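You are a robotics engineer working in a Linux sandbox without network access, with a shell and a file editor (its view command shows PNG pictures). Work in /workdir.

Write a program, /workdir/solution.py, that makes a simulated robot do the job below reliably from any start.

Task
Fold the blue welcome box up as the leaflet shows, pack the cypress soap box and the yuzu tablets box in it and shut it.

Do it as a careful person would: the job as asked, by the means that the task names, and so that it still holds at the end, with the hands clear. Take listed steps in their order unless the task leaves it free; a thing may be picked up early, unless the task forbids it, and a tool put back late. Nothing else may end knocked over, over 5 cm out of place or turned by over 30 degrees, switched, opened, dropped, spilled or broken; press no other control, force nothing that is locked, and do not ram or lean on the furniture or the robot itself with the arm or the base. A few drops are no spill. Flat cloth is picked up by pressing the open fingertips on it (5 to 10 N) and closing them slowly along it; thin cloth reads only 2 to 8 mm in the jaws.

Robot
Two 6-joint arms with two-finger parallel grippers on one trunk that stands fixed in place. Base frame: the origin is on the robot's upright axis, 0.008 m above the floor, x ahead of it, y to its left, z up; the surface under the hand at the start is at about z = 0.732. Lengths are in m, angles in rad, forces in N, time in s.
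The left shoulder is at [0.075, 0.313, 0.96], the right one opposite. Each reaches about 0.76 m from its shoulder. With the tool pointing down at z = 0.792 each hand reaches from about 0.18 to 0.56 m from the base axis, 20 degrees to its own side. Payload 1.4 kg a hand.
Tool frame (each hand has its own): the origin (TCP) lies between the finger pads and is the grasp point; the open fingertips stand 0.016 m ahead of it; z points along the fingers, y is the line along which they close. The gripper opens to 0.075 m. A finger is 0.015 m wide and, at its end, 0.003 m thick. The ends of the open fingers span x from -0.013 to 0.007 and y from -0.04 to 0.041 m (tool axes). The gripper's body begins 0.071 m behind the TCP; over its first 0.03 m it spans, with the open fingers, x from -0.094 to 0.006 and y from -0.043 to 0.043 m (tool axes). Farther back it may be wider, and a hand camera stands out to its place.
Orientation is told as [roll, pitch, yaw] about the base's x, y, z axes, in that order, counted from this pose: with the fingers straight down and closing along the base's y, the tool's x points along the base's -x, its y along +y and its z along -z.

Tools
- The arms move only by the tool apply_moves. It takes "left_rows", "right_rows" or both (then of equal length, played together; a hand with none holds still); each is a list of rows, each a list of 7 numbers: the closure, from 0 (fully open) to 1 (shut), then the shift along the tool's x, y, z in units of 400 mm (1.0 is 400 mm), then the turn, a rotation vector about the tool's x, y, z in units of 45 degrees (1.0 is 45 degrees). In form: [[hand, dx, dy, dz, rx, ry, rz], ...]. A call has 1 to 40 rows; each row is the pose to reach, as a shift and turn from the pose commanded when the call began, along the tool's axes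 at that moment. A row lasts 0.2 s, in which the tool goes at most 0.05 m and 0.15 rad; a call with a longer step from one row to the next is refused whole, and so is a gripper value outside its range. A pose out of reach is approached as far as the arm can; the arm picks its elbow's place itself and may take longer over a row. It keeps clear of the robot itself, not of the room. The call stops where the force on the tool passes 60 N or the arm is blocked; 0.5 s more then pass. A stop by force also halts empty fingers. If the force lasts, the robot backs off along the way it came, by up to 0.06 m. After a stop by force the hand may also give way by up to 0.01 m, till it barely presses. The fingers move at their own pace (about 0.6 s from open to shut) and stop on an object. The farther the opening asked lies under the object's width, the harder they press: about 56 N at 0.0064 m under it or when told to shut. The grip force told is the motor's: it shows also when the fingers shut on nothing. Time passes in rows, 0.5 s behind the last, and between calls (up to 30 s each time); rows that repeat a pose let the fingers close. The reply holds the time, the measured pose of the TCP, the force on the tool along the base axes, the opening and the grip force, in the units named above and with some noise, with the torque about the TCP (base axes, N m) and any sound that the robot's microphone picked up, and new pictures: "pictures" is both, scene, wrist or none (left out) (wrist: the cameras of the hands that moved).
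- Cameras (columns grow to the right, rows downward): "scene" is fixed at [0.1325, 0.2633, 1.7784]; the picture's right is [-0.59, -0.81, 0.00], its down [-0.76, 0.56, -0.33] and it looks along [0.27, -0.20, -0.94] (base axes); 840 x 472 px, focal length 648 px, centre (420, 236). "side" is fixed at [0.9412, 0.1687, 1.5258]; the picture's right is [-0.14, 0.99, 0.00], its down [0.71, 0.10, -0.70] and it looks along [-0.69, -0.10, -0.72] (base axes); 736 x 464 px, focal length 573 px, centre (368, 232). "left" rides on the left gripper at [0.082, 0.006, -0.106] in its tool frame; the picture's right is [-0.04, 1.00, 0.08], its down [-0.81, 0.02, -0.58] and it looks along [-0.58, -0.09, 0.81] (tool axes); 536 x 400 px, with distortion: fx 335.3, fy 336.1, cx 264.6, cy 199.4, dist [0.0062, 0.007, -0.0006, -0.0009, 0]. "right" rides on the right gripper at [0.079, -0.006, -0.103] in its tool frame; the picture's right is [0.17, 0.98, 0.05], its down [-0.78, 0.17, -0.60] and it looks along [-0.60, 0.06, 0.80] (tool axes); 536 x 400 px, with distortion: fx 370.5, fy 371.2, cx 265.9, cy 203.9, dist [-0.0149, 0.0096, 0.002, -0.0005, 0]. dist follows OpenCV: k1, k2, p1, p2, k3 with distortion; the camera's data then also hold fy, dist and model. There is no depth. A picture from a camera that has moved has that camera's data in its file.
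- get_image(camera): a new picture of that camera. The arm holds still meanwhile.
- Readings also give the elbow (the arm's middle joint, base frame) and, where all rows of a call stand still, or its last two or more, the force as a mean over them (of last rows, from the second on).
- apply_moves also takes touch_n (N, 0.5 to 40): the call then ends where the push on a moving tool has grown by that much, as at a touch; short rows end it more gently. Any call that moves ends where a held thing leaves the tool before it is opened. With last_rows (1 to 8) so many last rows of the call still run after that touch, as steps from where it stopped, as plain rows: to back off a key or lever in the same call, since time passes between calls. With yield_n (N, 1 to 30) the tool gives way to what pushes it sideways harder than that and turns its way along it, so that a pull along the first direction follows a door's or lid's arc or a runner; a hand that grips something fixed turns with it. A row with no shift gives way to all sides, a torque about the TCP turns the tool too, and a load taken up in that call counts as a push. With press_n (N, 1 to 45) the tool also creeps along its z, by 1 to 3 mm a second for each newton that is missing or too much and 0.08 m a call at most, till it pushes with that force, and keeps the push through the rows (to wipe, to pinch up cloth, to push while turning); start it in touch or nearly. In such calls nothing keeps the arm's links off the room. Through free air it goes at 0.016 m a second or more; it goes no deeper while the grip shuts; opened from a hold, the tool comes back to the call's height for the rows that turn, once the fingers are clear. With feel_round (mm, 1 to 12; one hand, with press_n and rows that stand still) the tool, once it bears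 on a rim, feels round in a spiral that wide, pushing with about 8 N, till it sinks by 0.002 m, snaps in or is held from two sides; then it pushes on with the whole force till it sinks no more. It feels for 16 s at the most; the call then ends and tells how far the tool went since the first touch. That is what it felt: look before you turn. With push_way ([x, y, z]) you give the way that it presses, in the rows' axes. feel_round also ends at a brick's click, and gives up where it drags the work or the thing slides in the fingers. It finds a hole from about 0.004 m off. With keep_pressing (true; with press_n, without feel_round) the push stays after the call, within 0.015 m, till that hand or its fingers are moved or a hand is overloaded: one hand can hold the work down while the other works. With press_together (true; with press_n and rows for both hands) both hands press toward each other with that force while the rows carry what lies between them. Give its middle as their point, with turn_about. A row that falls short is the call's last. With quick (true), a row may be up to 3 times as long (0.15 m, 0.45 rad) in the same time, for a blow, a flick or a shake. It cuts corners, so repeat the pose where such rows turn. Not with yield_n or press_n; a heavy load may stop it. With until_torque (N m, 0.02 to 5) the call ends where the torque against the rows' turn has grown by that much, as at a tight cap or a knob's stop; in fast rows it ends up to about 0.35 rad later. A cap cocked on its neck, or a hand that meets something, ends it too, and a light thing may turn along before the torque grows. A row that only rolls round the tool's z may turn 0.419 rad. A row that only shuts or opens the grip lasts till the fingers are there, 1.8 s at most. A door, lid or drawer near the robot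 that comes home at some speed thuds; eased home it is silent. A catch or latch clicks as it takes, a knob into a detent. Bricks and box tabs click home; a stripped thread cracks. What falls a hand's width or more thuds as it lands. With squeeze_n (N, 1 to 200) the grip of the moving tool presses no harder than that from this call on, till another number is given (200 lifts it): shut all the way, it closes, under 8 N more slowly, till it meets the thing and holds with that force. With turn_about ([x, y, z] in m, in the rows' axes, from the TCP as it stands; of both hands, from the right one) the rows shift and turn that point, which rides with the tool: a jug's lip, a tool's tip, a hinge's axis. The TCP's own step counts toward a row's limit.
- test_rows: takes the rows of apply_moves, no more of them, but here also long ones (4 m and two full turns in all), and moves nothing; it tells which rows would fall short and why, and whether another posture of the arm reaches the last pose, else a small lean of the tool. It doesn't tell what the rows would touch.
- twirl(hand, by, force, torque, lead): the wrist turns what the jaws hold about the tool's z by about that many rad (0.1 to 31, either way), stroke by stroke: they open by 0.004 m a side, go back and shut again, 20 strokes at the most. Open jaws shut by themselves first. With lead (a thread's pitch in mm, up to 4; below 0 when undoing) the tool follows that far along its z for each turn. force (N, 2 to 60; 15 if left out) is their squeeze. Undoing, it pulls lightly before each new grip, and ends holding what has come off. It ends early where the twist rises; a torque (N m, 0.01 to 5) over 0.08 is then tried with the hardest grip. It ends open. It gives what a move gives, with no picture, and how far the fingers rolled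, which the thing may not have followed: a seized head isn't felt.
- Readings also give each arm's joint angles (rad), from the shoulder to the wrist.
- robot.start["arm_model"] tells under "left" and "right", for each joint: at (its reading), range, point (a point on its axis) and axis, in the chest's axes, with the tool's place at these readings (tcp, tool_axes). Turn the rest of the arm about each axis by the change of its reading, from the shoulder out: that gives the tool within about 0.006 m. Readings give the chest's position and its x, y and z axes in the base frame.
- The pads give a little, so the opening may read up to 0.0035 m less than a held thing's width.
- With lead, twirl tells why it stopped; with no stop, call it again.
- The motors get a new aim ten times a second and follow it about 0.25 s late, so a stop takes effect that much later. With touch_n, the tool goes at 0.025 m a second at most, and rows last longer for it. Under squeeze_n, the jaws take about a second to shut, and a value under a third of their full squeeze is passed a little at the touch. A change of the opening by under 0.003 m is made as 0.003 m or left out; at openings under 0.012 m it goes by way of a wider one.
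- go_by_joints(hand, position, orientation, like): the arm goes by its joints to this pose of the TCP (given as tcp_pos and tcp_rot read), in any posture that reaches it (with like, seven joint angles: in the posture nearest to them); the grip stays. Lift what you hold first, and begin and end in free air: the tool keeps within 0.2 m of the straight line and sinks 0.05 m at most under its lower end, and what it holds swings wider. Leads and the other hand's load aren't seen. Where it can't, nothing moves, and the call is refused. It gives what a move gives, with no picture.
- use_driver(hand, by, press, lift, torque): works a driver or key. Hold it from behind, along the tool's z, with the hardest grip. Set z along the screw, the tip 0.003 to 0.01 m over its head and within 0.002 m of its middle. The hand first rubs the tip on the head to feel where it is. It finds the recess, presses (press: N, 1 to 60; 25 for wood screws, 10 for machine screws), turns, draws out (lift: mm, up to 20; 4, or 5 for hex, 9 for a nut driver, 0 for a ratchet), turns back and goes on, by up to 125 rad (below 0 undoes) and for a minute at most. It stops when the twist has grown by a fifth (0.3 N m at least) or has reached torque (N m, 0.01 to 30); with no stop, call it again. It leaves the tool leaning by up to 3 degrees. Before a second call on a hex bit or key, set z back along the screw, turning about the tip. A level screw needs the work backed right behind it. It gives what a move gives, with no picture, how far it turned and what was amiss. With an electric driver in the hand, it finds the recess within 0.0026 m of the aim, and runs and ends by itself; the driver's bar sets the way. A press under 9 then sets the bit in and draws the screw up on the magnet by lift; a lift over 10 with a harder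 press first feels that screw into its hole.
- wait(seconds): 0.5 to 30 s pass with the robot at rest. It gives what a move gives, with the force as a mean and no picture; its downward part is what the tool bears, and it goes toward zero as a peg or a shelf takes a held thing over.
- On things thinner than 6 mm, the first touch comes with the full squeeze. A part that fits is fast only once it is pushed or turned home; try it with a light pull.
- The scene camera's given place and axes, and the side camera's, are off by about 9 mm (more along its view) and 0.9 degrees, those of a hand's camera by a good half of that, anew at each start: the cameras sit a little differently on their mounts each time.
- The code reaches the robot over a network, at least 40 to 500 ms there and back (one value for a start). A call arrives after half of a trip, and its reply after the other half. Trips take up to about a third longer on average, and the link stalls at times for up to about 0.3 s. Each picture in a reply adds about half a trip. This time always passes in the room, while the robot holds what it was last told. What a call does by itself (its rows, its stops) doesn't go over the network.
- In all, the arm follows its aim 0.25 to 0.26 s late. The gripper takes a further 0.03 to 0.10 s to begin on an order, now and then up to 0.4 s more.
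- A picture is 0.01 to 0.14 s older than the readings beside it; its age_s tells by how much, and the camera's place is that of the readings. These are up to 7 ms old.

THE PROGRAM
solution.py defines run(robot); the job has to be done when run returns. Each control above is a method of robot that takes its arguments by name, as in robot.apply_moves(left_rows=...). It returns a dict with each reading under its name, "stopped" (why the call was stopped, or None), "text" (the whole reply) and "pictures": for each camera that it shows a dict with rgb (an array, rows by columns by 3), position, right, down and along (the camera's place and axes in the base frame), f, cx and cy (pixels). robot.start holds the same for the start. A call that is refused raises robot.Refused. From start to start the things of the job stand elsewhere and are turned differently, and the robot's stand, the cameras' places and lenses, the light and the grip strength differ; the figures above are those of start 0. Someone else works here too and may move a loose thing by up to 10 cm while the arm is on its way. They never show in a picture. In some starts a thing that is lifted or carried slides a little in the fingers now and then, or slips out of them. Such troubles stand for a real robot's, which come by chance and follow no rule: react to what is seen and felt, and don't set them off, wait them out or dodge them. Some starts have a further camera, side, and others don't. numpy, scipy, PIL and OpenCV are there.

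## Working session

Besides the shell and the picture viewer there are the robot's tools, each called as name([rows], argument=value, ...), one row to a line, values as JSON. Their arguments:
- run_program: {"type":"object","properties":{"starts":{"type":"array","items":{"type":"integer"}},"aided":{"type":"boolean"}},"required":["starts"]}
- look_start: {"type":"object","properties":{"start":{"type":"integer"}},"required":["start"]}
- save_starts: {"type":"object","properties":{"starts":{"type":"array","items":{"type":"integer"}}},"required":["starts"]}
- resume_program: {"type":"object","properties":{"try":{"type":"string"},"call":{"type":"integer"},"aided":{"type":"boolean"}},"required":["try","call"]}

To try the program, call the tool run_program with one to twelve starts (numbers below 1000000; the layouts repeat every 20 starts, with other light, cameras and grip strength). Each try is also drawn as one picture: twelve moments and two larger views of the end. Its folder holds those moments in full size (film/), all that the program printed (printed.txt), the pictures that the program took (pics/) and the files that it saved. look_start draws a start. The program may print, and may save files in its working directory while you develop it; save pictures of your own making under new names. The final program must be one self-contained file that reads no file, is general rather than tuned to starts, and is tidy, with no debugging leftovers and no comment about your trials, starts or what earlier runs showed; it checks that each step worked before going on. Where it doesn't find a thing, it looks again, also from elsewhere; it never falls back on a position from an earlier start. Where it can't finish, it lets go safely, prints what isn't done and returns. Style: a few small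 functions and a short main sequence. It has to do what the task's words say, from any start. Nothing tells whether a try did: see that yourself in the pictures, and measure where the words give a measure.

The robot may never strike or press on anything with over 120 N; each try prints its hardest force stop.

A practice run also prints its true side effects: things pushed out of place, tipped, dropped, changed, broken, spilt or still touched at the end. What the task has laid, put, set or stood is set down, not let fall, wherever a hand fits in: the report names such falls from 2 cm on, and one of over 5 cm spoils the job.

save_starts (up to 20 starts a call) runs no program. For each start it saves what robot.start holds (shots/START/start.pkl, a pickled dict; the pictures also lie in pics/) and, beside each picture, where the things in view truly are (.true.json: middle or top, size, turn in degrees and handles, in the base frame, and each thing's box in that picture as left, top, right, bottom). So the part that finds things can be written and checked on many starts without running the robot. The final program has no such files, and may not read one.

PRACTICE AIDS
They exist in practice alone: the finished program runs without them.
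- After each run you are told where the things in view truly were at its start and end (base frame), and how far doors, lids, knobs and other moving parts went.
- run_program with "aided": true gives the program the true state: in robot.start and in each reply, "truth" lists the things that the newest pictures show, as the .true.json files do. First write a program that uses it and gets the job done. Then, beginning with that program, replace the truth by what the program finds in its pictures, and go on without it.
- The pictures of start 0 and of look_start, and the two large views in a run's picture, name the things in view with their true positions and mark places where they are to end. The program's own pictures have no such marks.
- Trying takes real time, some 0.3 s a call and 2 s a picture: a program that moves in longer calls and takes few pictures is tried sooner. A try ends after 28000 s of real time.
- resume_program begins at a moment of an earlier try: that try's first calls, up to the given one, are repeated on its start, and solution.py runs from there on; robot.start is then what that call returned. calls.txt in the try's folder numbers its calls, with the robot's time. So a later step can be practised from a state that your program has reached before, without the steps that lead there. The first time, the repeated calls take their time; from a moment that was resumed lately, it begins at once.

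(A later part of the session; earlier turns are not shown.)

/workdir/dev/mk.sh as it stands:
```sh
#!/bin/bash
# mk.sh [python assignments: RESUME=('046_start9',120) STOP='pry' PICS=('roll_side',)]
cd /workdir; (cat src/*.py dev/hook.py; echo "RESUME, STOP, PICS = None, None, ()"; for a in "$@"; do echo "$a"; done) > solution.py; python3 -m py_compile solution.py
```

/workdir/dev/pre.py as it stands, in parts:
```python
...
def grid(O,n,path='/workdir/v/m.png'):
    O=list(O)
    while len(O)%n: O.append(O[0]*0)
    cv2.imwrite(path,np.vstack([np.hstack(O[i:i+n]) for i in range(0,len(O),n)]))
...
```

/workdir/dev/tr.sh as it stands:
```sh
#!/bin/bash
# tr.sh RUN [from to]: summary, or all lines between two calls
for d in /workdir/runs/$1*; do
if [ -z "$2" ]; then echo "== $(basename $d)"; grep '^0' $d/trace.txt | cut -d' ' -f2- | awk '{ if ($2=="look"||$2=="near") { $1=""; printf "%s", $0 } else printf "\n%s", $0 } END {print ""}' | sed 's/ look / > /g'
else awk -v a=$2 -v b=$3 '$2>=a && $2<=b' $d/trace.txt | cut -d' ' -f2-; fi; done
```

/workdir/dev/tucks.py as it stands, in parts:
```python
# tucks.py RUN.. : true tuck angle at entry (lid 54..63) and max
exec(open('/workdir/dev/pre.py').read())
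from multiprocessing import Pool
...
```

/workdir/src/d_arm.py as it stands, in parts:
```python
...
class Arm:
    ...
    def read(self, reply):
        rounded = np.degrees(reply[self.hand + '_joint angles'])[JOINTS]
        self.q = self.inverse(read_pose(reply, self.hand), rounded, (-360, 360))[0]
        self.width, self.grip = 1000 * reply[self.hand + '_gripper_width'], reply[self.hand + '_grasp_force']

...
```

```bash
cd /workdir && cat > dev/rp.py <<'E'
# rp.py RUN name,name,.. w h scale cols : crops round the blue from saved pictures -> v/m.png
exec(open('/workdir/dev/pre.py').read())
O=[];w,h,s=int(sys.argv[3]),int(sys.argv[4]),float(sys.argv[5])
for n in sys.argv[2].split(','):
    f=glob.glob(f'/workdir/runs/{sys.argv[1]}/pics/{int(n[:-1]):03d}_{n[-1]}*.png')[0]
    im=cv2.imread(f); c=im.astype(float); m=((c[...,0]-c[...,2])/(c.sum(2)+30)>.1).astype(np.uint8)
    k,l,st,ce=cv2.connectedComponentsWithStats(cv2.dilate(m,np.ones((9,9)))); i=1+(st[1:,4]*(st[1:,1]+st[1:,3]<im.shape[0])).argmax() if k>1 else 0; x,y=ce[i]
    o=cv2.resize(cv2.getRectSubPix(im,(w,h),(float(x),float(y))),None,fx=s,fy=s,interpolation=cv2.INTER_CUBIC)
    o=(255*(o/255.)**.65).astype(np.uint8); cv2.putText(o,n,(3,16),0,.6,(0,0,255),2); O.append(o)
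grid(O,int(sys.argv[6]))
E
python3 dev/rp.py 119_start400 1058s,1059l,1060r,1064s,1065r,1097s,1098l,1099r 240 220 1.6 4
```

```text
(no output)
```

View /workdir/v/m.png

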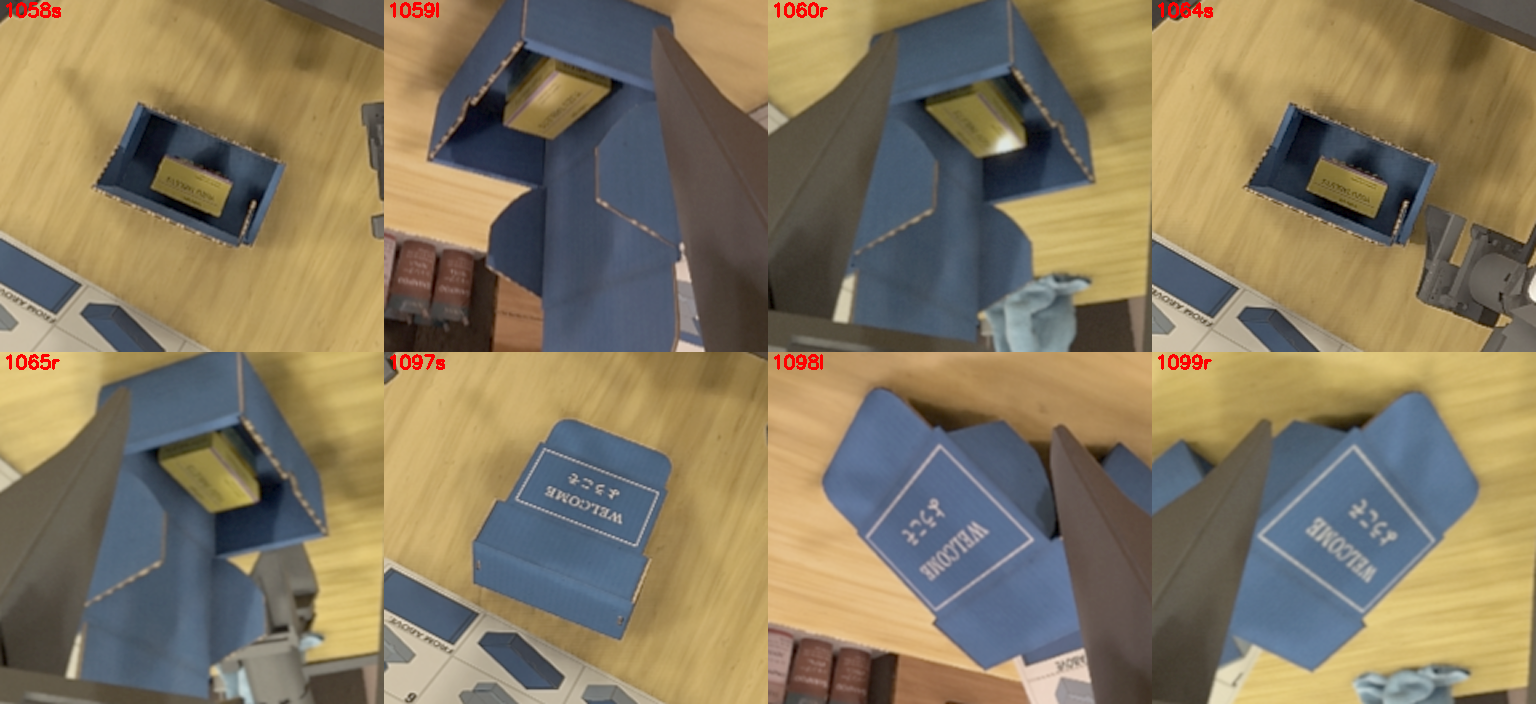

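```bash
cd /workdir && dev/mk.sh
```

```text
(no output)
```

run_program(starts=[400,410], aided=true)

```text
start 400: the program ran to its end; ended at 2680 s after 1177 calls; force stops 1, the hardest at 60 N; side effects: none; picture: runs/120_start400/film.png
truly, at the start (base frame, m): blue welcome box middle [0.265, -0.015, 0.734], turned -92.0 degrees; cypress soap box middle [0.455, -0.228, 0.741], turned -89.0 degrees; blue welcome box inside top [0.269, -0.015, 0.735], turned -92.0 degrees; yuzu tablets box middle [0.445, 0.401, 0.741], turned -53.0 degrees; blue welcome box right back ear middle [0.341, -0.13, 0.734], turned to 0.0 degrees (shut 90.0, open 0.0); blue welcome box back wall middle [0.346, -0.017, 0.734], turned to -0.0 degrees (shut 90.0, open 0.0); blue welcome box right outer wall middle [0.262, -0.138, 0.734], turned to -0.0 degrees (shut 90.0, open 0.0); blue welcome box left back ear middle [0.348, 0.095, 0.734], turned to 0.0 degrees (shut 90.0, open 0.0); blue welcome box right wall top middle [0.261, -0.17, 0.734], turned to -0.0 degrees (shut 90.0, open 0.0); blue welcome box right lid wing middle [0.422, -0.123, 0.734], turned to 0.0 degrees (shut 90.0, open 0.0); blue welcome box left inner wall middle [0.271, 0.171, 0.734], turned to -0.0 degrees (shut 90.0, open 0.0); blue welcome box left lid wing middle [0.428, 0.083, 0.734], turned to 0.0 degrees (shut 90.0, open 0.0); blue welcome box left wall top middle [0.27, 0.14, 0.734], turned to -0.0 degrees (shut 90.0, open 0.0); blue welcome box lid middle [0.425, -0.02, 0.734], turned to -0.0 degrees (shut 90.0, open 0.0); blue welcome box right inner wall middle [0.26, -0.201, 0.734], turned to -0.0 degrees (shut 90.0, open 0.0); blue welcome box right front ear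 middle [0.183, -0.125, 0.734], turned to -0.0 degrees (shut 90.0, open 0.0)
truly, at the end (base frame, m): blue welcome box middle [0.381, -0.028, 0.734], turned -82.0 degrees; cypress soap box middle [0.388, -0.017, 0.744], turned 96.0 degrees; blue welcome box inside top [0.385, -0.028, 0.735], turned -82.0 degrees; yuzu tablets box middle [0.389, -0.028, 0.761], turned -86.0 degrees; blue welcome box right lid wing middle [0.416, -0.105, 0.839], turned to 93.7 degrees (shut 90.0, open 0.0); blue welcome box right wall top middle [0.393, -0.118, 0.791], turned to 93.7 degrees (shut 90.0, open 0.0); blue welcome box right outer wall middle [0.394, -0.121, 0.763], turned to 89.5 degrees (shut 90.0, open 0.0); blue welcome box right inner wall middle [0.393, -0.114, 0.763], turned to 85.6 degrees (shut 90.0, open 0.0); blue welcome box left lid wing middle [0.393, 0.056, 0.839], turned to 90.8 degrees (shut 90.0, open 0.0); blue welcome box left wall top middle [0.368, 0.061, 0.791], turned to 94.0 degrees (shut 90.0, open 0.0); blue welcome box tuck flap middle [0.397, -0.026, 0.902], turned to 57.2 degrees (shut 90.0, open 0.0); blue welcome box right back ear middle [0.422, -0.113, 0.761], turned to 89.5 degrees (shut 90.0, open 0.0); blue welcome box left front ear middle [0.339, 0.057, 0.761], turned to 89.5 degrees (shut 90.0, open 0.0); blue welcome box left outer wall middle [0.367, 0.064, 0.763], turned to 89.5 degrees (shut 90.0, open 0.0); blue welcome box front wall middle [0.33, -0.035, 0.762], turned to 90.5 degrees (shut 90.0, open 0.0); blue welcome box left inner wall middle [0.368, 0.057, 0.763], turned to 85.3 degrees (shut 90.0, open 0.0)
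truly, parts that move: blue welcome box right back ear turns from 90 (shut) to 0 (open) degrees: 0 at the start, -2.1 to 152.8 on the way, 89.5 at the end; blue welcome box back wall turns from 90 (shut) to 0 (open) degrees: -0 at the start, -0 to 137 on the way, 90.8 at the end; blue welcome box right outer wall turns from 90 (shut) to 0 (open) degrees: -0 at the start, -3.6 to 90.4 on the way, 89.5 at the end; blue welcome box left back ear turns from 90 (shut) to 0 (open) degrees: 0 at the start, -2.1 to 150.6 on the way, 89.5 at the end; blue welcome box right wall top turns from 90 (shut) to 0 (open) degrees: -0 at the start, -0.5 to 98.9 on the way, 93.7 at the end; blue welcome box right lid wing turns from 90 (shut) to 0 (open) degrees: 0 at the start, -0.2 to 159.3 on the way, 93.7 at the end; blue welcome box left inner wall turns from 90 (shut) to 0 (open) degrees: -0 at the start, -0 to 103.7 on the way, 85.3 at the end; blue welcome box left lid wing turns from 90 (shut) to 0 (open) degrees: 0 at the start, -0.7 to 157.8 on the way, 90.8 at the end
FAILED the lid stands open by 82 degrees 3641 s

start 410: the program ran to its end; ended at 1360 s after 633 calls; force stops 0; side effects: none; picture: runs/120_start410/film.png
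truly, at the start (base frame, m): blue welcome box middle [0.394, 0.13, 0.739], turned -95.0 degrees; cypress soap box middle [0.581, -0.092, 0.746], turned 88.0 degrees; blue welcome box inside top [0.398, 0.13, 0.74], turned -95.0 degrees; yuzu tablets box middle [0.56, 0.368, 0.745], turned 99.0 degrees; blue welcome box left inner wall middle [0.411, 0.316, 0.739], turned to -0.0 degrees (shut 90.0, open 0.0); blue welcome box left wall top middle [0.408, 0.284, 0.739], turned to -0.0 degrees (shut 90.0, open 0.0); blue welcome box left front ear middle [0.326, 0.249, 0.739], turned to -0.0 degrees (shut 90.0, open 0.0); blue welcome box left outer wall middle [0.405, 0.252, 0.739], turned to -0.0 degrees (shut 90.0, open 0.0); blue pyjama top middle [0.609, 0.72, 0.771], its own corners (two of the hem, then the upper outer ends) [[0.647, 0.626, 0.741], [0.645, 0.718, 0.739], [0.676, 0.793, 0.741], [0.516, 0.679, 0.738]], the middle of its top edge [0.563, 0.812, 0.748], 23% lying open; blue welcome box right inner wall middle [0.377, -0.055, 0.739], turned to -0.0 degrees (shut 90.0, open 0.0)
truly, at the end (base frame, m): blue welcome box middle [0.38, 0.027, 0.739], turned -94.0 degrees; cypress soap box middle [0.392, 0.028, 0.749], turned 86.0 degrees; blue welcome box inside top [0.384, 0.027, 0.74], turned -94.0 degrees; yuzu tablets box middle [0.392, 0.028, 0.765], turned 86.0 degrees; blue welcome box left wall top middle [0.386, 0.117, 0.797], turned to 94.2 degrees (shut 90.0, open 0.0); blue welcome box left front ear middle [0.357, 0.119, 0.767], turned to 89.4 degrees (shut 90.0, open 0.0); blue welcome box right wall top middle [0.374, -0.063, 0.797], turned to 92.7 degrees (shut 90.0, open 0.0); blue welcome box left outer wall middle [0.387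, 0.121, 0.768], turned to 89.5 degrees (shut 90.0, open 0.0); blue welcome box left lid wing middle [0.387, 0.108, 0.774], turned to 92.1 degrees (shut 90.0, open 0.0); blue welcome box left inner wall middle [0.386, 0.113, 0.768], turned to 85.0 degrees (shut 90.0, open 0.0); blue welcome box right front ear middle [0.345, -0.061, 0.767], turned to 89.4 degrees (shut 90.0, open 0.0); blue welcome box right outer wall middle [0.374, -0.066, 0.768], turned to 89.5 degrees (shut 90.0, open 0.0); blue welcome box right inner wall middle [0.374, -0.059, 0.768], turned to 86.6 degrees (shut 90.0, open 0.0); blue welcome box right lid wing middle [0.376, -0.054, 0.774], turned to 92.1 degrees (shut 90.0, open 0.0); blue welcome box left back ear middle [0.415, 0.115, 0.766], turned to 89.5 degrees (shut 90.0, open 0.0); blue welcome box right back ear middle [0.402, -0.065, 0.766], turned to 89.5 degrees (shut 90.0, open 0.0)
truly, parts that move: blue welcome box left inner wall turns from 90 (shut) to 0 (open) degrees: -0 at the start, -0 to 109.5 on the way, 85 at the end; blue welcome box left wall top turns from 90 (shut) to 0 (open) degrees: -0 at the start, -0 to 99.6 on the way, 94.2 at the end; blue welcome box left front ear turns from 90 (shut) to 0 (open) degrees: -0 at the start, -27.8 to 147.8 on the way, 89.4 at the end; blue welcome box left outer wall turns from 90 (shut) to 0 (open) degrees: -0 at the start, -0 to 90.4 on the way, 89.5 at the end; blue welcome box right inner wall turns from 90 (shut) to 0 (open) degrees: -0 at the start, -0 to 109.9 on the way, 86.6 at the end; blue welcome box front wall turns from 90 (shut) to 0 (open) degrees: 0 at the start, 0 to 148.5 on the way, 89.3 at the end; blue welcome box left back ear turns from 90 (shut) to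 0 (open) degrees: 0 at the start, -24.6 to 148.5 on the way, 89.5 at the end; blue welcome box back wall turns from 90 (shut) to 0 (open) degrees: -0 at the start, -0 to 146.9 on the way, 91.1 at the end
DONE 1865 s
```

```bash
cd /workdir && cp keep/sol_119.py solution.py && dev/tr.sh 120_start400 | cut -c1-260
```

```text
== 120_start400

2 blank 240,-18,-2
53 cal 1,0,0,1,3,0 m1,-3,4 0,0,1,-3,-1,1 m3,-1,-16 W0,-2,0
57   spot 1.19@448,397 e4,2,-3 | 0.50@452,-232 e2,-2,1
57 set_aside  near 0.45@452,-232 e2,-2,1 near 0.41@453,-231 e1,-1,1
70   c 201,-239,2 z0 t0 y 165,422,-51 z0 t0
74   spot 1.18@448,397 e4,2,-3 | 0.84@456,-264 e-2,-1,0 > 265,-17,-2 e0,0,0
78 pry left 36 104 > 253,-3,-6 e0,1,-1 back5-1
88 slide  > 274,-8,1 e0,0,-1 back5-0
101 pry left 36 104 > 239,13,-6 e0,1,-1 back14-1
111 slide  > 273,0,1 e-1,0,0 floor13-1 back14-1
125 pry left 36 104 > 231,27,-15 e-1,1,0 back16-0
135 slide  > 248,23,-12 e-2,0,0 back16-0
153 slide  > 271,6,0 e-2,0,0 back16-1
168 fold_back left 94 > 269,15,0 e0,0,-1 floor0-0 back42-0
179 slide  > 388,10,0 e1,0,0 back41-1
202 pry right -38 45 > 396,-9,2 e0,-1,-1 front6+0 back40-1
212 slide  > 381,-7,0 e-1,0,0 back40-1
225 pry right -38 45 > 389,-34,-2 e-1,-1,0 front6-1 back39-1
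235 pry right -38 45 > 391,-48,-4 e-1,-1,0 front10+0 back39-1
245 slide  > 380,-32,0 e-1,0,-1 back39-1
259 pry right -38 45 > 388,-48,-5 e-1,-1,-1 front26+0 back39-2
269 slide  > 380,-32,0 e-1,-1,-1 back39-1
283 fold_back left 142 > 380,-29,0 e0,0,-1 back76-1
294 fold_front left > 399,-25,-5 e0,0,0 front62+0 back76-1 lfe1+0 lbe-1+0 rfe1-0 rbe-1+0
315 slide  > 382,-28,1 e0,0,0 front62+0 back76-1 lfe1+1 lbe-1+0 rfe1+0 rbe-1-0
333 press_wall left -1 > 391,-23,-2 e0,0,0 front80+0 back75-1 lfe-1+0 lbe-1+0 rfe-1-0 rbe-1-0
353 press_wall left -1 > 404,-17,-6 e0,0,-1 front85+0 back75-1 lfe-1+0 lbe-1+0 rfe-1-0 rbe-1+0
373 slide  > 381,-19,0 e0,0,-1 front85+1 back75-1 lfe-1+0 lbe-1+0 rfe-1-0 rbe-1+0
392 press_wall left 1 > 358,-15,7 e0,0,0 front85+0 back78-1 lfe-1+0 lbe-1+1 rfe-1-0 rbe-1+0
412 slide  > 376,-15,-3 e0,-1,0 front85+1 back78-2 lfe-1-0 lbe-1+0 rfe-1+0 rbe-1-0
431 press_wall left 1 > 332,-11,10 e1,0,-1 front84+0 back79-1 lfe-1+0 lbe-1+0 rfe-1-0 rbe-1-0
451 slide  > 385,-13,-1 e1,-1,-1 front84+0 back79-2 lfe-1+0 lbe-1+0 rfe-1-0 rbe-1+0
475 press_wall left 1 > 341,-11,13 e1,0,-1 front84+0 back79-0 lfe-1+0 lbe-1+0 rfe-1-0 rbe-1-0
495 slide  > 372,-9,-5 e0,0,-1 front84+1 back79-2 lfe-1-0 lbe-1+0 rfe-1+0 rbe-1+0
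519 slide  > 382,-8,1 e0,-1,-1 front84+1 back79-3 lfe-1-0 lbe-1+1 rfe-1+0 rbe-1+1
535 press_wall left 1 > 340,-6,14 e0,0,-1 front84+0 back79-0 lfe-1+1 lbe-1+0 rfe-1+0 rbe-1-1
555 slide  > 372,-5,-4 e0,-1,0 front84+1 back79-3 lfe-1+0 lbe-1+1 rfe-1+0 rbe-1+0
580 slide  > 382,-4,2 e0,-1,0 front84+0 back79-2 lfe-1-0 lbe-1+1 rfe-1-0 rbe-1+1
596 press_wall left 1 > 341,-5,15 e0,1,0 front84+0 back79-1 lfe-1+0 lbe-1+0 rfe-1-0 rbe-1-0
616 slide  > 373,-5,-4 e0,-1,0 front84+1 back79-3 lfe-1-0 lbe-1+1 rfe-1-0 rbe-1+0
641 fold_ear left back > 376,4,-5 e0,0,0 > 373,3,-5 e1,-1,-1 front80+0 back73-1 lfe-1-0 lbe87+1 rfe-1+1 rbe-1+0
657 slide  > 383,4,2 e0,-1,0 front80+0 back73-1 lfe-1+0 lbe87+1 rfe-1+0 rbe-1+0
673 fold_ear left front > 387,12,1 e0,0,0 > 390,9,-3 e1,-1,-1 front77+1 back73-1 lfe93-0 lbe87+1 rfe-1+0 rbe-1+0
689 fold_ear right back > 392,4,-2 e0,-1,0 > 389,4,-3 e1,0,0 front77+1 back72-1 lfe93-1 lbe87-0 rfe-1+0 rbe88+1
705 fold_ear right front > 390,0,-3 e0,-1,-1 > 395,-5,-1 e0,-1,0 front77+1 back72-1 lfe89-0 lbe87-1 rfe91+1 rbe88+0
721 roll_side right > 387,-4,0 e0,-1,-1 front87+0 > 384,-1,1 e0,-1,0 back80+0 ro32-0 rt1+0 ri1+1
748 ! draw_down+8 heard: click
748 ! draw_down+8 stopped in row 7 (right hand): the force on the tool passed its limit at 60 N (the readings are from after the stop); the commanded pose is 
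748 TROUBLE a move has ended early (stopped in row 7 (right hand): the force on the tool passed its limit at 60 N (the readings are from after the stop); the commanded pose is now the measured one) > 387,-3,1 e1,-1,0 back88-1 ro90+1 rt84+6 ri96-6
754 seat right > 392,-4,1 e1,0,-1 ro90+1 rt94-4 ri85+4
761 roll_side left > 380,4,0 e1,0,0 > 375,1,0 e0,-2,0 back88+0 lo32+0 lt1-0 li1+0
784 ! draw_down+2 heard: click > 377,4,0 e1,-1,-1 lo90+0 lt82+8 li98-8
793 seat left > 379,8,0 e2,-1,-1 lo90+0 lt95-5 li84+6
804   spot 1.19@448,397 e4,2,-3 | 0.85@473,-272 e-2,-1,1 near c-20,0,20
805 put_in 0 near 0.49@473,-272 e-2,-1,1 near 0.47@472,-272 e-3,-2,1 > 378,8,0 e1,-1,-1
819   c 11,8,92 z3 t0 y 73,390,-53 z0 t0 > 372,8,-1 e0,-1,-1 near c6,12,-17
827   spot 1.15@448,397 e4,2,-3 near c6,13,-19
828 put_in 1 near 0.59@447,399 e2,2,-3 near 0.57@447,400 e1,3,1 > 373,9,-1 e1,0,-1
979   c 10,8,91 z3 t0 y 9,-4,-91 z21 t0 > 373,8,0 e0,0,0 near c32,15,-47
983 fold_wing left > 366,8,-1 e0,0,-1 > 364,7,-1 e0,-1,-1 lw91+2
1002 fold_wing right > 375,-4,-1 e1,-1,-1 > 376,0,1 e0,0,0 rw86+2
1022 fold_wing right > 375,-1,1 e-1,0,0 > 375,-2,1 e0,0,0 rw94+2
1041 close_lid right > 373,-7,1 e0,0,-1
1077   c 12,9,89 z3 t0 y 11,-2,-92 z21 t0 > 385,-12,9 e0,-1,-1 lid53+2 tuck43-3
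1080 open_lid right > 386,-14,9 e0,-2,-1 > 385,-13,10 e0,0,0 lid-5-1 tuck43+3
1093 close_lid right > 385,-16,10 e0,0,0
1122   c 8,9,87 z3 t0 y 7,-2,-95 z21 t0 > 399,-15,19 e-1,-1,-1 lid53+2 tuck43-1
1125 open_lid right > 400,-19,19 e0,-2,-1 > 398,-18,20 e-1,0,0 lid-5-1 tuck43+3
1138 close_lid right > 401,-23,19 e-1,-1,-1
1144 ! close_lid+6 right hand : row 8 (row 8: joint 4 at its end (1 is at the shoulder); short by 0.009 m and 0.035 rad)
1170 TROUBLE the lid does not come down
1174   c 8,10,88 z3 t0 y 8,-1,-94 z21 t0 > 381,-31,8 e0,-1,0 lid6+2 tuck57-1
1177 FAILED the lid stands open by 82 degrees
```

```bash
cd /workdir && dev/tr.sh 120_start410 | cut -c1-260 | tail -22; grep -h " cal " runs/11[148]_*/trace.txt | cut -d' ' -f4- | head -40
```

```text
301 ! draw_down+8 heard: click > 378,13,0 e1,0,1 rbe89-4 ro90+1 rt92-3 ri87+3
309 seat right > 378,13,0 e1,0,1 ro90+1 rt93-4 ri86+3
316 roll_side left > 378,12,-1 e1,-1,0 > 375,12,0 e1,-2,1 back89+0 lo70-36 lt1-1 li1-1
341 ! draw_down+8 left hand : row 2 (row 2: the arm would meet the robot's body; short by 0.007 m and 0.017 rad)
342 ! draw_down+8 left hand : row 1 (row 1: the arm would meet the robot's body; short by 0.017 m and 0.052 rad) > 376,14,-1 e1,0,0 lfe89-5 lo90+1 lt78+13 li102-11
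350 seat left
354 ! draw_down+8 heard: click > 375,15,-1 e1,-1,1 lo90+2 lt95-5 li84+6
367   spot 1.20@546,-216 e0,1,-1 | 0.96@546,356 e0,3,0 near c-15,-2,16
368 put_in 0 near 0.55@548,-216 e2,1,-1 near
372 TROUBLE a small box is no longer where it was
375   c 229,-251,1 z0 t0 y 163,347,102 z0 t0 > 375,15,-1 e0,0,1 near c-14,-2,15
383   spot 0.96@546,356 e0,3,0 | 0.81@596,-244 e1,0,1 near c-15,-2,16
384 put_in 0 near 0.53@596,-242 e1,2,1 near 0.52@597,-243 e2,1,1 > 376,15,-1 e1,0,1
398   c 12,1,89 z3 t0 y 165,347,102 z0 t0 > 374,14,-2 e1,-1,0 near c10,5,-15
406   spot 0.91@546,356 e0,3,0 near c10,5,-16
407 put_in 1 near 0.55@557,362 e4,-9,0 | 0.18@491,382 near 0.40@561,361 e3,-12,0 > 374,14,-2 e1,-1,0
550   c 12,1,89 z3 t0 y 12,1,89 z20 t0 > 374,15,-2 e1,0,0 near c32,5,-37
554 fold_wing left > 374,14,-2 e1,0,0 > 373,14,-2 e0,0,1 lw92+2
573 fold_wing right > 374,14,-3 e-1,0,0 > 373,14,-2 e0,-1,0 rw92-0
592 close_lid right > 373,14,-2 e0,0,0
630   c 12,2,90 z3 t0 y 12,2,90 z20 t0 > 376,12,-3 e0,0,0 lid91+2 tuck88-4
633 DONE
0,0,0,6,-1,1 m-1,-1,9 0,0,0,-2,0,3 m8,1,-14 W-4,-14,-1
0,0,0,3,0,-2 m-1,-5,-7 0,0,0,0,0,0 m-1,-3,4 W-4,-4,0
0,0,1,0,0,-2 m6,4,7 0,0,0,4,2,-4 m0,1,16 W-8,6,0
-2,1,0,3,-2,3 m0,5,0 1,0,0,-4,0,2 m3,-1,-5 W1,-12,1
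1,0,0,1,0,-7 m-3,3,-1 -1,0,0,4,1,-1 m4,-1,-4 W-9,4,-1
-2,0,0,6,-1,1 m0,-9,11 1,0,0,-2,1,3 m1,3,7 W-4,-12,1
1,0,0,1,3,1 m5,3,2 -1,0,0,-2,-1,1 m3,-2,-6 W0,-2,0
-1,0,0,1,1,-1 m1,3,-6 1,0,1,-1,1,-3 m-2,5,13 W-6,1,1
-1,0,0,1,0,-7 m-2,-3,-13 0,0,0,4,1,-1 m2,1,-4 W-9,7,1
0,0,0,1,3,0 m-2,-2,-1 0,0,0,0,1,-1 m6,6,5 W-5,-1,0
0,0,0,0,0,2 m-3,1,-8 -1,0,0,-1,-1,0 m4,3,0 W1,-4,-1
-1,0,0,1,1,-2 m0,3,-6 1,0,1,-1,1,-2 m-2,4,13 W-6,1,1
1,0,0,-1,0,1 m5,5,-1 -1,0,1,1,-1,-1 m-1,-3,0 W-2,3,-2
1,0,0,-2,0,-1 m-6,2,-4 -1,0,0,-2,-2,-4 m1,0,-5 W0,-2,-1
1,0,0,0,0,3 m-1,-4,1 -1,0,0,-1,-2,-1 m1,-5,-2 W1,-4,-1
0,0,0,-1,2,0 m-3,0,5 0,0,0,-4,0,1 m2,-3,1 W1,-3,0
0,0,0,3,1,0 m-3,-5,-1 -1,0,1,1,-1,3 m3,3,1 W-5,0,-1
0,0,1,4,-1,-1 m4,-2,1 0,0,0,-3,0,0 m2,1,1 W-3,-17,-1
1,0,0,0,1,-2 m0,-1,-10 -1,0,0,-1,2,2 m1,6,-4 W-3,-3,-2
0,0,0,-4,-1,-1 m-1,6,5 0,0,0,1,-1,1 m-2,-2,0 W1,6,0
-1,0,0,1,-1,2 m7,2,-8 1,0,1,-2,2,0 m3,2,-12 W-1,-8,0
0,1,0,0,1,-1 m5,0,1 0,0,0,-1,-2,0 m0,-8,-1 W-1,-2,0
0,0,0,0,0,2 m-3,1,-8 -1,0,0,-1,-1,0 m4,3,0 W1,-4,-1
-1,0,0,0,0,2 m-2,-1,8 1,0,0,-1,-1,-1 m0,-3,-1 W0,-1,1
1,0,0,-1,0,1 m5,5,-1 -1,0,1,1,0,-1 m-1,-3,0 W-1,3,-2
0,1,0,0,1,-1 m3,0,2 0,0,0,-1,-2,0 m1,-3,-5 W-1,-2,0
0,0,0,-1,2,0 m-3,0,5 0,0,0,-4,0,1 m2,-3,1 W1,-3,0
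0,0,1,4,-1,-1 m4,-2,1 -1,0,0,-3,-1,0 m2,1,0 W-4,-17,-1
0,0,0,6,-1,2 m-1,0,4 0,0,0,-2,1,3 m6,0,4 W-4,-14,-1
0,0,0,2,0,-2 m-2,-4,3 0,0,0,0,0,2 m5,5,2 W-3,-4,0
0,0,1,0,0,-1 m-6,-2,4 0,0,0,4,2,-4 m-2,2,-6 W-8,6,0
1,0,0,1,3,0 m2,3,-7 -1,0,0,0,1,-1 m4,-7,10 W-6,-2,-1
-1,1,0,3,-2,2 m4,0,3 0,0,0,-4,0,2 m-1,1,0 W3,-12,1
0,0,0,-1,-1,5 m-3,-1,6 0,0,0,0,2,1 m2,1,3 W3,-2,-1
0,0,1,4,-1,-1 m-1,-3,-2 -1,0,0,-3,0,0 m1,1,-1 W-3,-17,-1
```

```bash
cd /workdir && dev/tr.sh 120_start400 78 100 | cut -c1-150; echo; dev/tr.sh 120_start400 202 211 | cut -c1-150; echo; dev/tr.sh 120_start400 431 445 | cut -c1-150; echo; dev/tr.sh 120_start400 1041 1077 | cut -c1-150
```

```text
78   look 265,-17,-2 e0,0,0 
78 pry left 36 104
79 pry+7 || l 74,102,12 e0,-2,2
80 pry+8 || l 68,107,-6 e-5,3,-8
81 pry+9 || l 69,106,-5 e-3,2,-7 w70
82 pry+10 back=5 lid=-2|box -9,32,-4| l 42,135,3 e-22,31,-19
83 pry+11 |box -7,29,-3| l 68,128,13 e-4,24,-3
84 pry+12 floor=4|box -13,12,-3| l 73,104,110 e0,0,0
85 park+2 |box -13,12,-3| l -103,225,175 e2,0,0 r -104,227,175 e1,2,0
88   look 253,-3,-6 e0,1,-1 back5-1
88 slide 
89 slide+22 || l 6,105,1.1 e1,0,1 r -17,135,2.5 e1,1,2
90 slide+23 || l 7,106,-0.5 e1,1,-1 r -19,137,-0.1 e0,3,0
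91 slide+26 || l 5,103,0.3 e2,4,2 r -20,131,0.7 e-1,3,2
92 slide+26 || l 2,95,0.5 e2,2,2 r -22,126,0.3 e0,4,1
93 slide+26 || l 3,97,0.5 e2,-1,2 r -19,124,0.1 e-5,6,1
94 slide+26 |box 11,-1,4| l 4,99,0.4 e1,-4,2 r -7,119,0.4 e-1,5,0
95 slide+26 |box 18,-2,6| l 5,101,0.1 e2,-5,1 r 3,113,2.6 e2,3,2
96 slide+26 |box 23,-3,8| l 6,103,0.4 e2,-8,1 r 10,109,1.1 e1,4,2
97 slide+28 floor=0|box 22,-3,8| l 5,142,78.9 e-1,-1,-1 r 10,139,77.8 e-2,1,-3
98 park+2 floor=4|box 22,-3,8| l -107,224,174 e-2,-1,-1 r -105,225,175 e0,0,0

202   look 388,10,0 e1,0,0 back41-1
202 pry right -38 45
203 pry+7 || r -73,47,12 e2,2,2
204 pry+8 || r -81,51,-5 e-5,6,-7
205 pry+9 || r -83,52,-5 e-9,7,-7 w65
206 pry+10 front=5|box -29,-30,1| r -90,76,6 e-24,31,-16
207 pry+11 |box -41,-42,1| r -123,87,20 e-49,42,4
208 pry+12 back=40|box 8,-18,3| r -75,45,108 e0,0,-2
209 park+2 |box 8,-18,3| l -105,222,174 e0,-3,-1 r -103,224,174 e2,-1,-1

431 park+2 |box 17,-1,-10| l -103,224,175 e2,-1,0 r -101,222,176 e4,-3,1
431   look 376,-15,-3 e0,-1,0 front85+1 back78-2 lfe-1-0 lbe-1+0 rfe-1+0 rbe-1-0
431 press_wall left 1
432 hold+3 || r 2,163,20 e2,-2,2
433 hold+4 || r -6,167,1 e-6,2,-6
434 press_wall+3 || l 153,19,49 e3,0,1
435 press_wall+4 back=127|box -2,3,1| l 28,21,34 e7,2,-4 r -2,165,4 e-2,0,-3
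436 press_home+4 back=135|box -3,3,1| l 26,18,26 e15,-1,0 r -1,165,5 e-1,0,-2
437 press_home+4 |box -3,3,1| l 24,18,23 e13,-1,-3 r -1,165,5 e-1,0,-2
438 press_home+4 back=112|box -47,0,15| l -2,30,1 e-14,11,-25 r -3,162,5 e-3,-3,-2
439 press_home+4 |box -47,0,15| l 0,30,5 e-12,11,-21 r -3,162,5 e-3,-3,-2
440 press_home+4 back=107|box -46,1,14| l 13,22,22 e1,3,-4 r -2,162,5 e-2,-3,-2
441 press_home+4 |box -46,1,14| l 13,22,22 e1,3,-4 r -2,162,5 e-2,-3,-2
442 press_home+7 back=79|box -44,2,14| l -105,224,175 e0,-1,0 r -7,161,3 e-7,-4,-4
443 let_go+1 |box -44,2,14| r -4,211,116 e-4,-4,-1
444 park+2 |box -44,2,14| l -105,224,174 e0,-1,-1 r -108,224,173 e-3,-1,-2

1041   look 375,-2,1 e0,0,0 rw94+2
1041 close_lid right
1042 hold+3 || l -1,121,49 e-1,3,1
1043 hold+4 |box -1,-4,1| l -6,128,23 e-6,10,-13
1044 let_go+1 |box -1,-4,1| l -3,171,145 e-3,2,-2
1045 hold+3 |box -1,-4,1| l 0,116,48 e0,1,0
1046 hold+4 |box -2,-5,1| l -1,118,35 e-1,3,-2
1047 hold_side+6 |box -3,-6,1| l -6,116,30 e-6,0,-7
1049   look 373,-7,1 e0,0,-1 
1050 fold_tuck+6 || r 50,30,175 e-3,0,-6
1051 fold_tuck+7 || r 50,30,174 e-3,0,-7
1052 fold_tuck+8 tuck=-2|| r 50,31,172 e-3,1,-9 w2
1053 fold_tuck+9 back=88 lid=-3 tuck=87|| r 52,32,162 e-1,2,2 w2
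1054 fold_tuck+10 back=91 lid=3 tuck=53|| r 34,33,167 e-1,3,-4 w2
1055 fold_tuck+11 lid=1 tuck=49|| r 27,32,220 e-3,2,-5
1056 close_lid+7 || r 56,6,195 e-6,3,-4
1057 close_lid+8 lid=10 tuck=81|| r 35,11,157 e-7,7,-6
1058 lower_ridge+6 lid=15 tuck=90|| r 20,10,148 e-10,6,-2
1059 lower_ridge+6 lid=26 tuck=95|| r 6,11,135 e-12,7,-8
1060 lower_ridge+6 lid=35|| r -4,12,123 e-14,8,-9
1061 lower_ridge+6 lid=38|box 3,-1,3| r -6,13,120 e-11,9,-5
1062 lower_ridge+6 lid=44|box 8,-3,6| r -8,15,114 e-7,11,-4
1063 lower_ridge+6 lid=53 tuck=89|box 11,-3,8| r -13,17,105 e-6,13,-7
1064 lower_ridge+6 lid=59 tuck=87|box 12,-3,8| r -17,18,98 e-5,14,-8
1065 lower_ridge+6 lid=65 tuck=82|box 12,-3,8| r -22,18,90 e-6,15,-8
1066 lower_ridge+6 lid=70 tuck=80|box 13,-3,9| r -25,18,84 e-6,14,-9
1067 close_lid+10 lid=81 tuck=57|box 13,-3,9| r -37,12,65 e-8,8,-10
1068 close_lid+11 lid=85 tuck=53|box 13,-3,9| r -41,10,63 e-8,6,-11
1069 close_lid+12 tuck=50|box 13,-3,9| r -49,9,67 e-3,5,-6
1070 press_lid+2 front=91 lid=86 tuck=44|box 14,-3,9| r -50,9,65 e-3,5,1
1071 press_lid+3 tuck=36|box 14,-3,9| r -50,9,64 e-3,5,0
1072 press_lid+3 |box 14,-3,9| r -50,9,64 e-3,5,0
1073 press_lid+3 |box 14,-3,9| r -50,9,64 e-3,5,0
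1074 press_lid+4 lid=80 tuck=43|box 14,-3,9| r -48,7,75 e-2,3,-4
1075 press_lid+5 lid=53|box 14,-3,9| r -49,7,156 e-3,3,-8
1076 let_go+1 |box 12,-4,9| l 2,168,146 e-1,-3,-1
1077 park+2 |box 12,-4,9| l -104,224,174 e1,-1,-1 r -106,225,174 e-1,0,-1
1077   c 12,9,89 z3 t0 y 11,-2,-92 z21 t0
```

```bash
cd /workdir && dev/tr.sh 120_start410 592 630 | cut -c1-150; grep -h "^0" runs/120_start410/trace.txt | grep -E "pry|press_wall"; 
```

```text
592   look 373,14,-2 e0,-1,0 rw92-0
592 close_lid right
593 hold+3 || l 3,118,50 e3,-1,2
594 hold+4 || l 2,118,36 e2,0,-1
595 hold_side+6 || l 0,117,31 e0,-1,-5
597   look 373,14,-2 e0,0,0 
598 fold_tuck+6 || r 50,30,183 e-3,0,2
599 fold_tuck+7 || r 51,30,182 e-2,0,1
600 fold_tuck+8 || r 51,30,181 e-2,0,0 w2
601 fold_tuck+9 back=87 lid=-7 tuck=91|| r 50,30,161 e-3,0,1 w2
602 fold_tuck+10 back=89 lid=1 tuck=57|| r 33,31,171 e-1,1,1 w2
603 fold_tuck+11 tuck=51|| r 27,31,226 e-2,1,1
604 close_lid+7 || r 60,5,201 e-1,1,2
605 close_lid+8 lid=7 tuck=84|| r 39,10,159 e-3,6,-3
606 lower_ridge+6 lid=12 tuck=95|| r 23,9,149 e-7,5,-1
607 lower_ridge+6 back=91 lid=18 tuck=103|| r 14,9,140 e-5,5,-3
608 lower_ridge+6 lid=27|| r 4,10,130 e-6,6,-3
609 lower_ridge+6 lid=33|| r -3,10,123 e-7,6,-1
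610 lower_ridge+6 lid=38 tuck=105|| r -9,10,117 e-8,6,-1
611 lower_ridge+6 lid=37 tuck=120|| r -5,10,116 e2,6,4
612 lower_ridge+6 lid=44|| r -12,10,107 e0,6,1
613 lower_ridge+6 lid=46 tuck=124|| r -13,10,101 e3,6,2
614 lower_ridge+6 lid=51 tuck=121|| r -16,9,94 e3,5,2
615 lower_ridge+6 lid=55|| r -19,9,89 e3,5,3
616 lower_ridge+6 lid=58|| r -21,9,84 e3,5,2
617 lower_ridge+6 lid=63 tuck=119|| r -23,8,78 e2,5,2
618 lower_ridge+6 lid=67|| r -23,9,72 e3,5,1
619 ! close_lid+10 stopped in row 5 (right hand): the held thing left the tool; the commanded pose is now the measured one
619 close_lid+10 lid=70 tuck=111|| r -26,9,75 e2,5,0
620 close_lid+10 lid=73 tuck=107|| l 0,117,30 e0,-1,-7 r -30,8,71 e-1,4,-3
621 close_lid+11 lid=79 tuck=99|| r -34,8,67 e-1,4,-7
622 close_lid+12 lid=84 tuck=95|| r -43,7,67 e3,3,-7
623 press_lid+2 lid=91 tuck=88|| r -43,7,59 e3,3,-5
624 press_lid+3 || r -43,7,58 e3,4,-7
625 press_lid+3 || r -43,7,58 e3,4,-7
626 press_lid+3 || r -43,7,58 e3,4,-7
627 press_lid+4 || r -50,6,71 e-4,2,-8
628 press_lid+5 || r -49,3,158 e-3,0,-7
629 let_go+1 || l -4,166,138 e-4,-1,-9
630 park+2 || l -105,226,169 e0,1,-6 r -105,226,172 e0,1,-3
630   c 12,2,90 z3 t0 y 12,2,90 z20 t0
0 102 pry left 36 104
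0 138 pry right -38 45
0 148 pry right -38 45
0 190 press_wall left 1
```

```bash
cd /workdir && python3 - <<'E'
exec(open('/workdir/dev/pre.py').read())
O=[]
for n in (423,425,439,441,734,736,1027,1029,1197):
    im=cv2.imread(f'/workdir/runs/119_start410/pics/{n}_left.png'); cv2.putText(im,str(n),(3,16),0,.6,(0,0,255),2); O.append(im)
grid(O,3)
E
```

```text
(no output)
```

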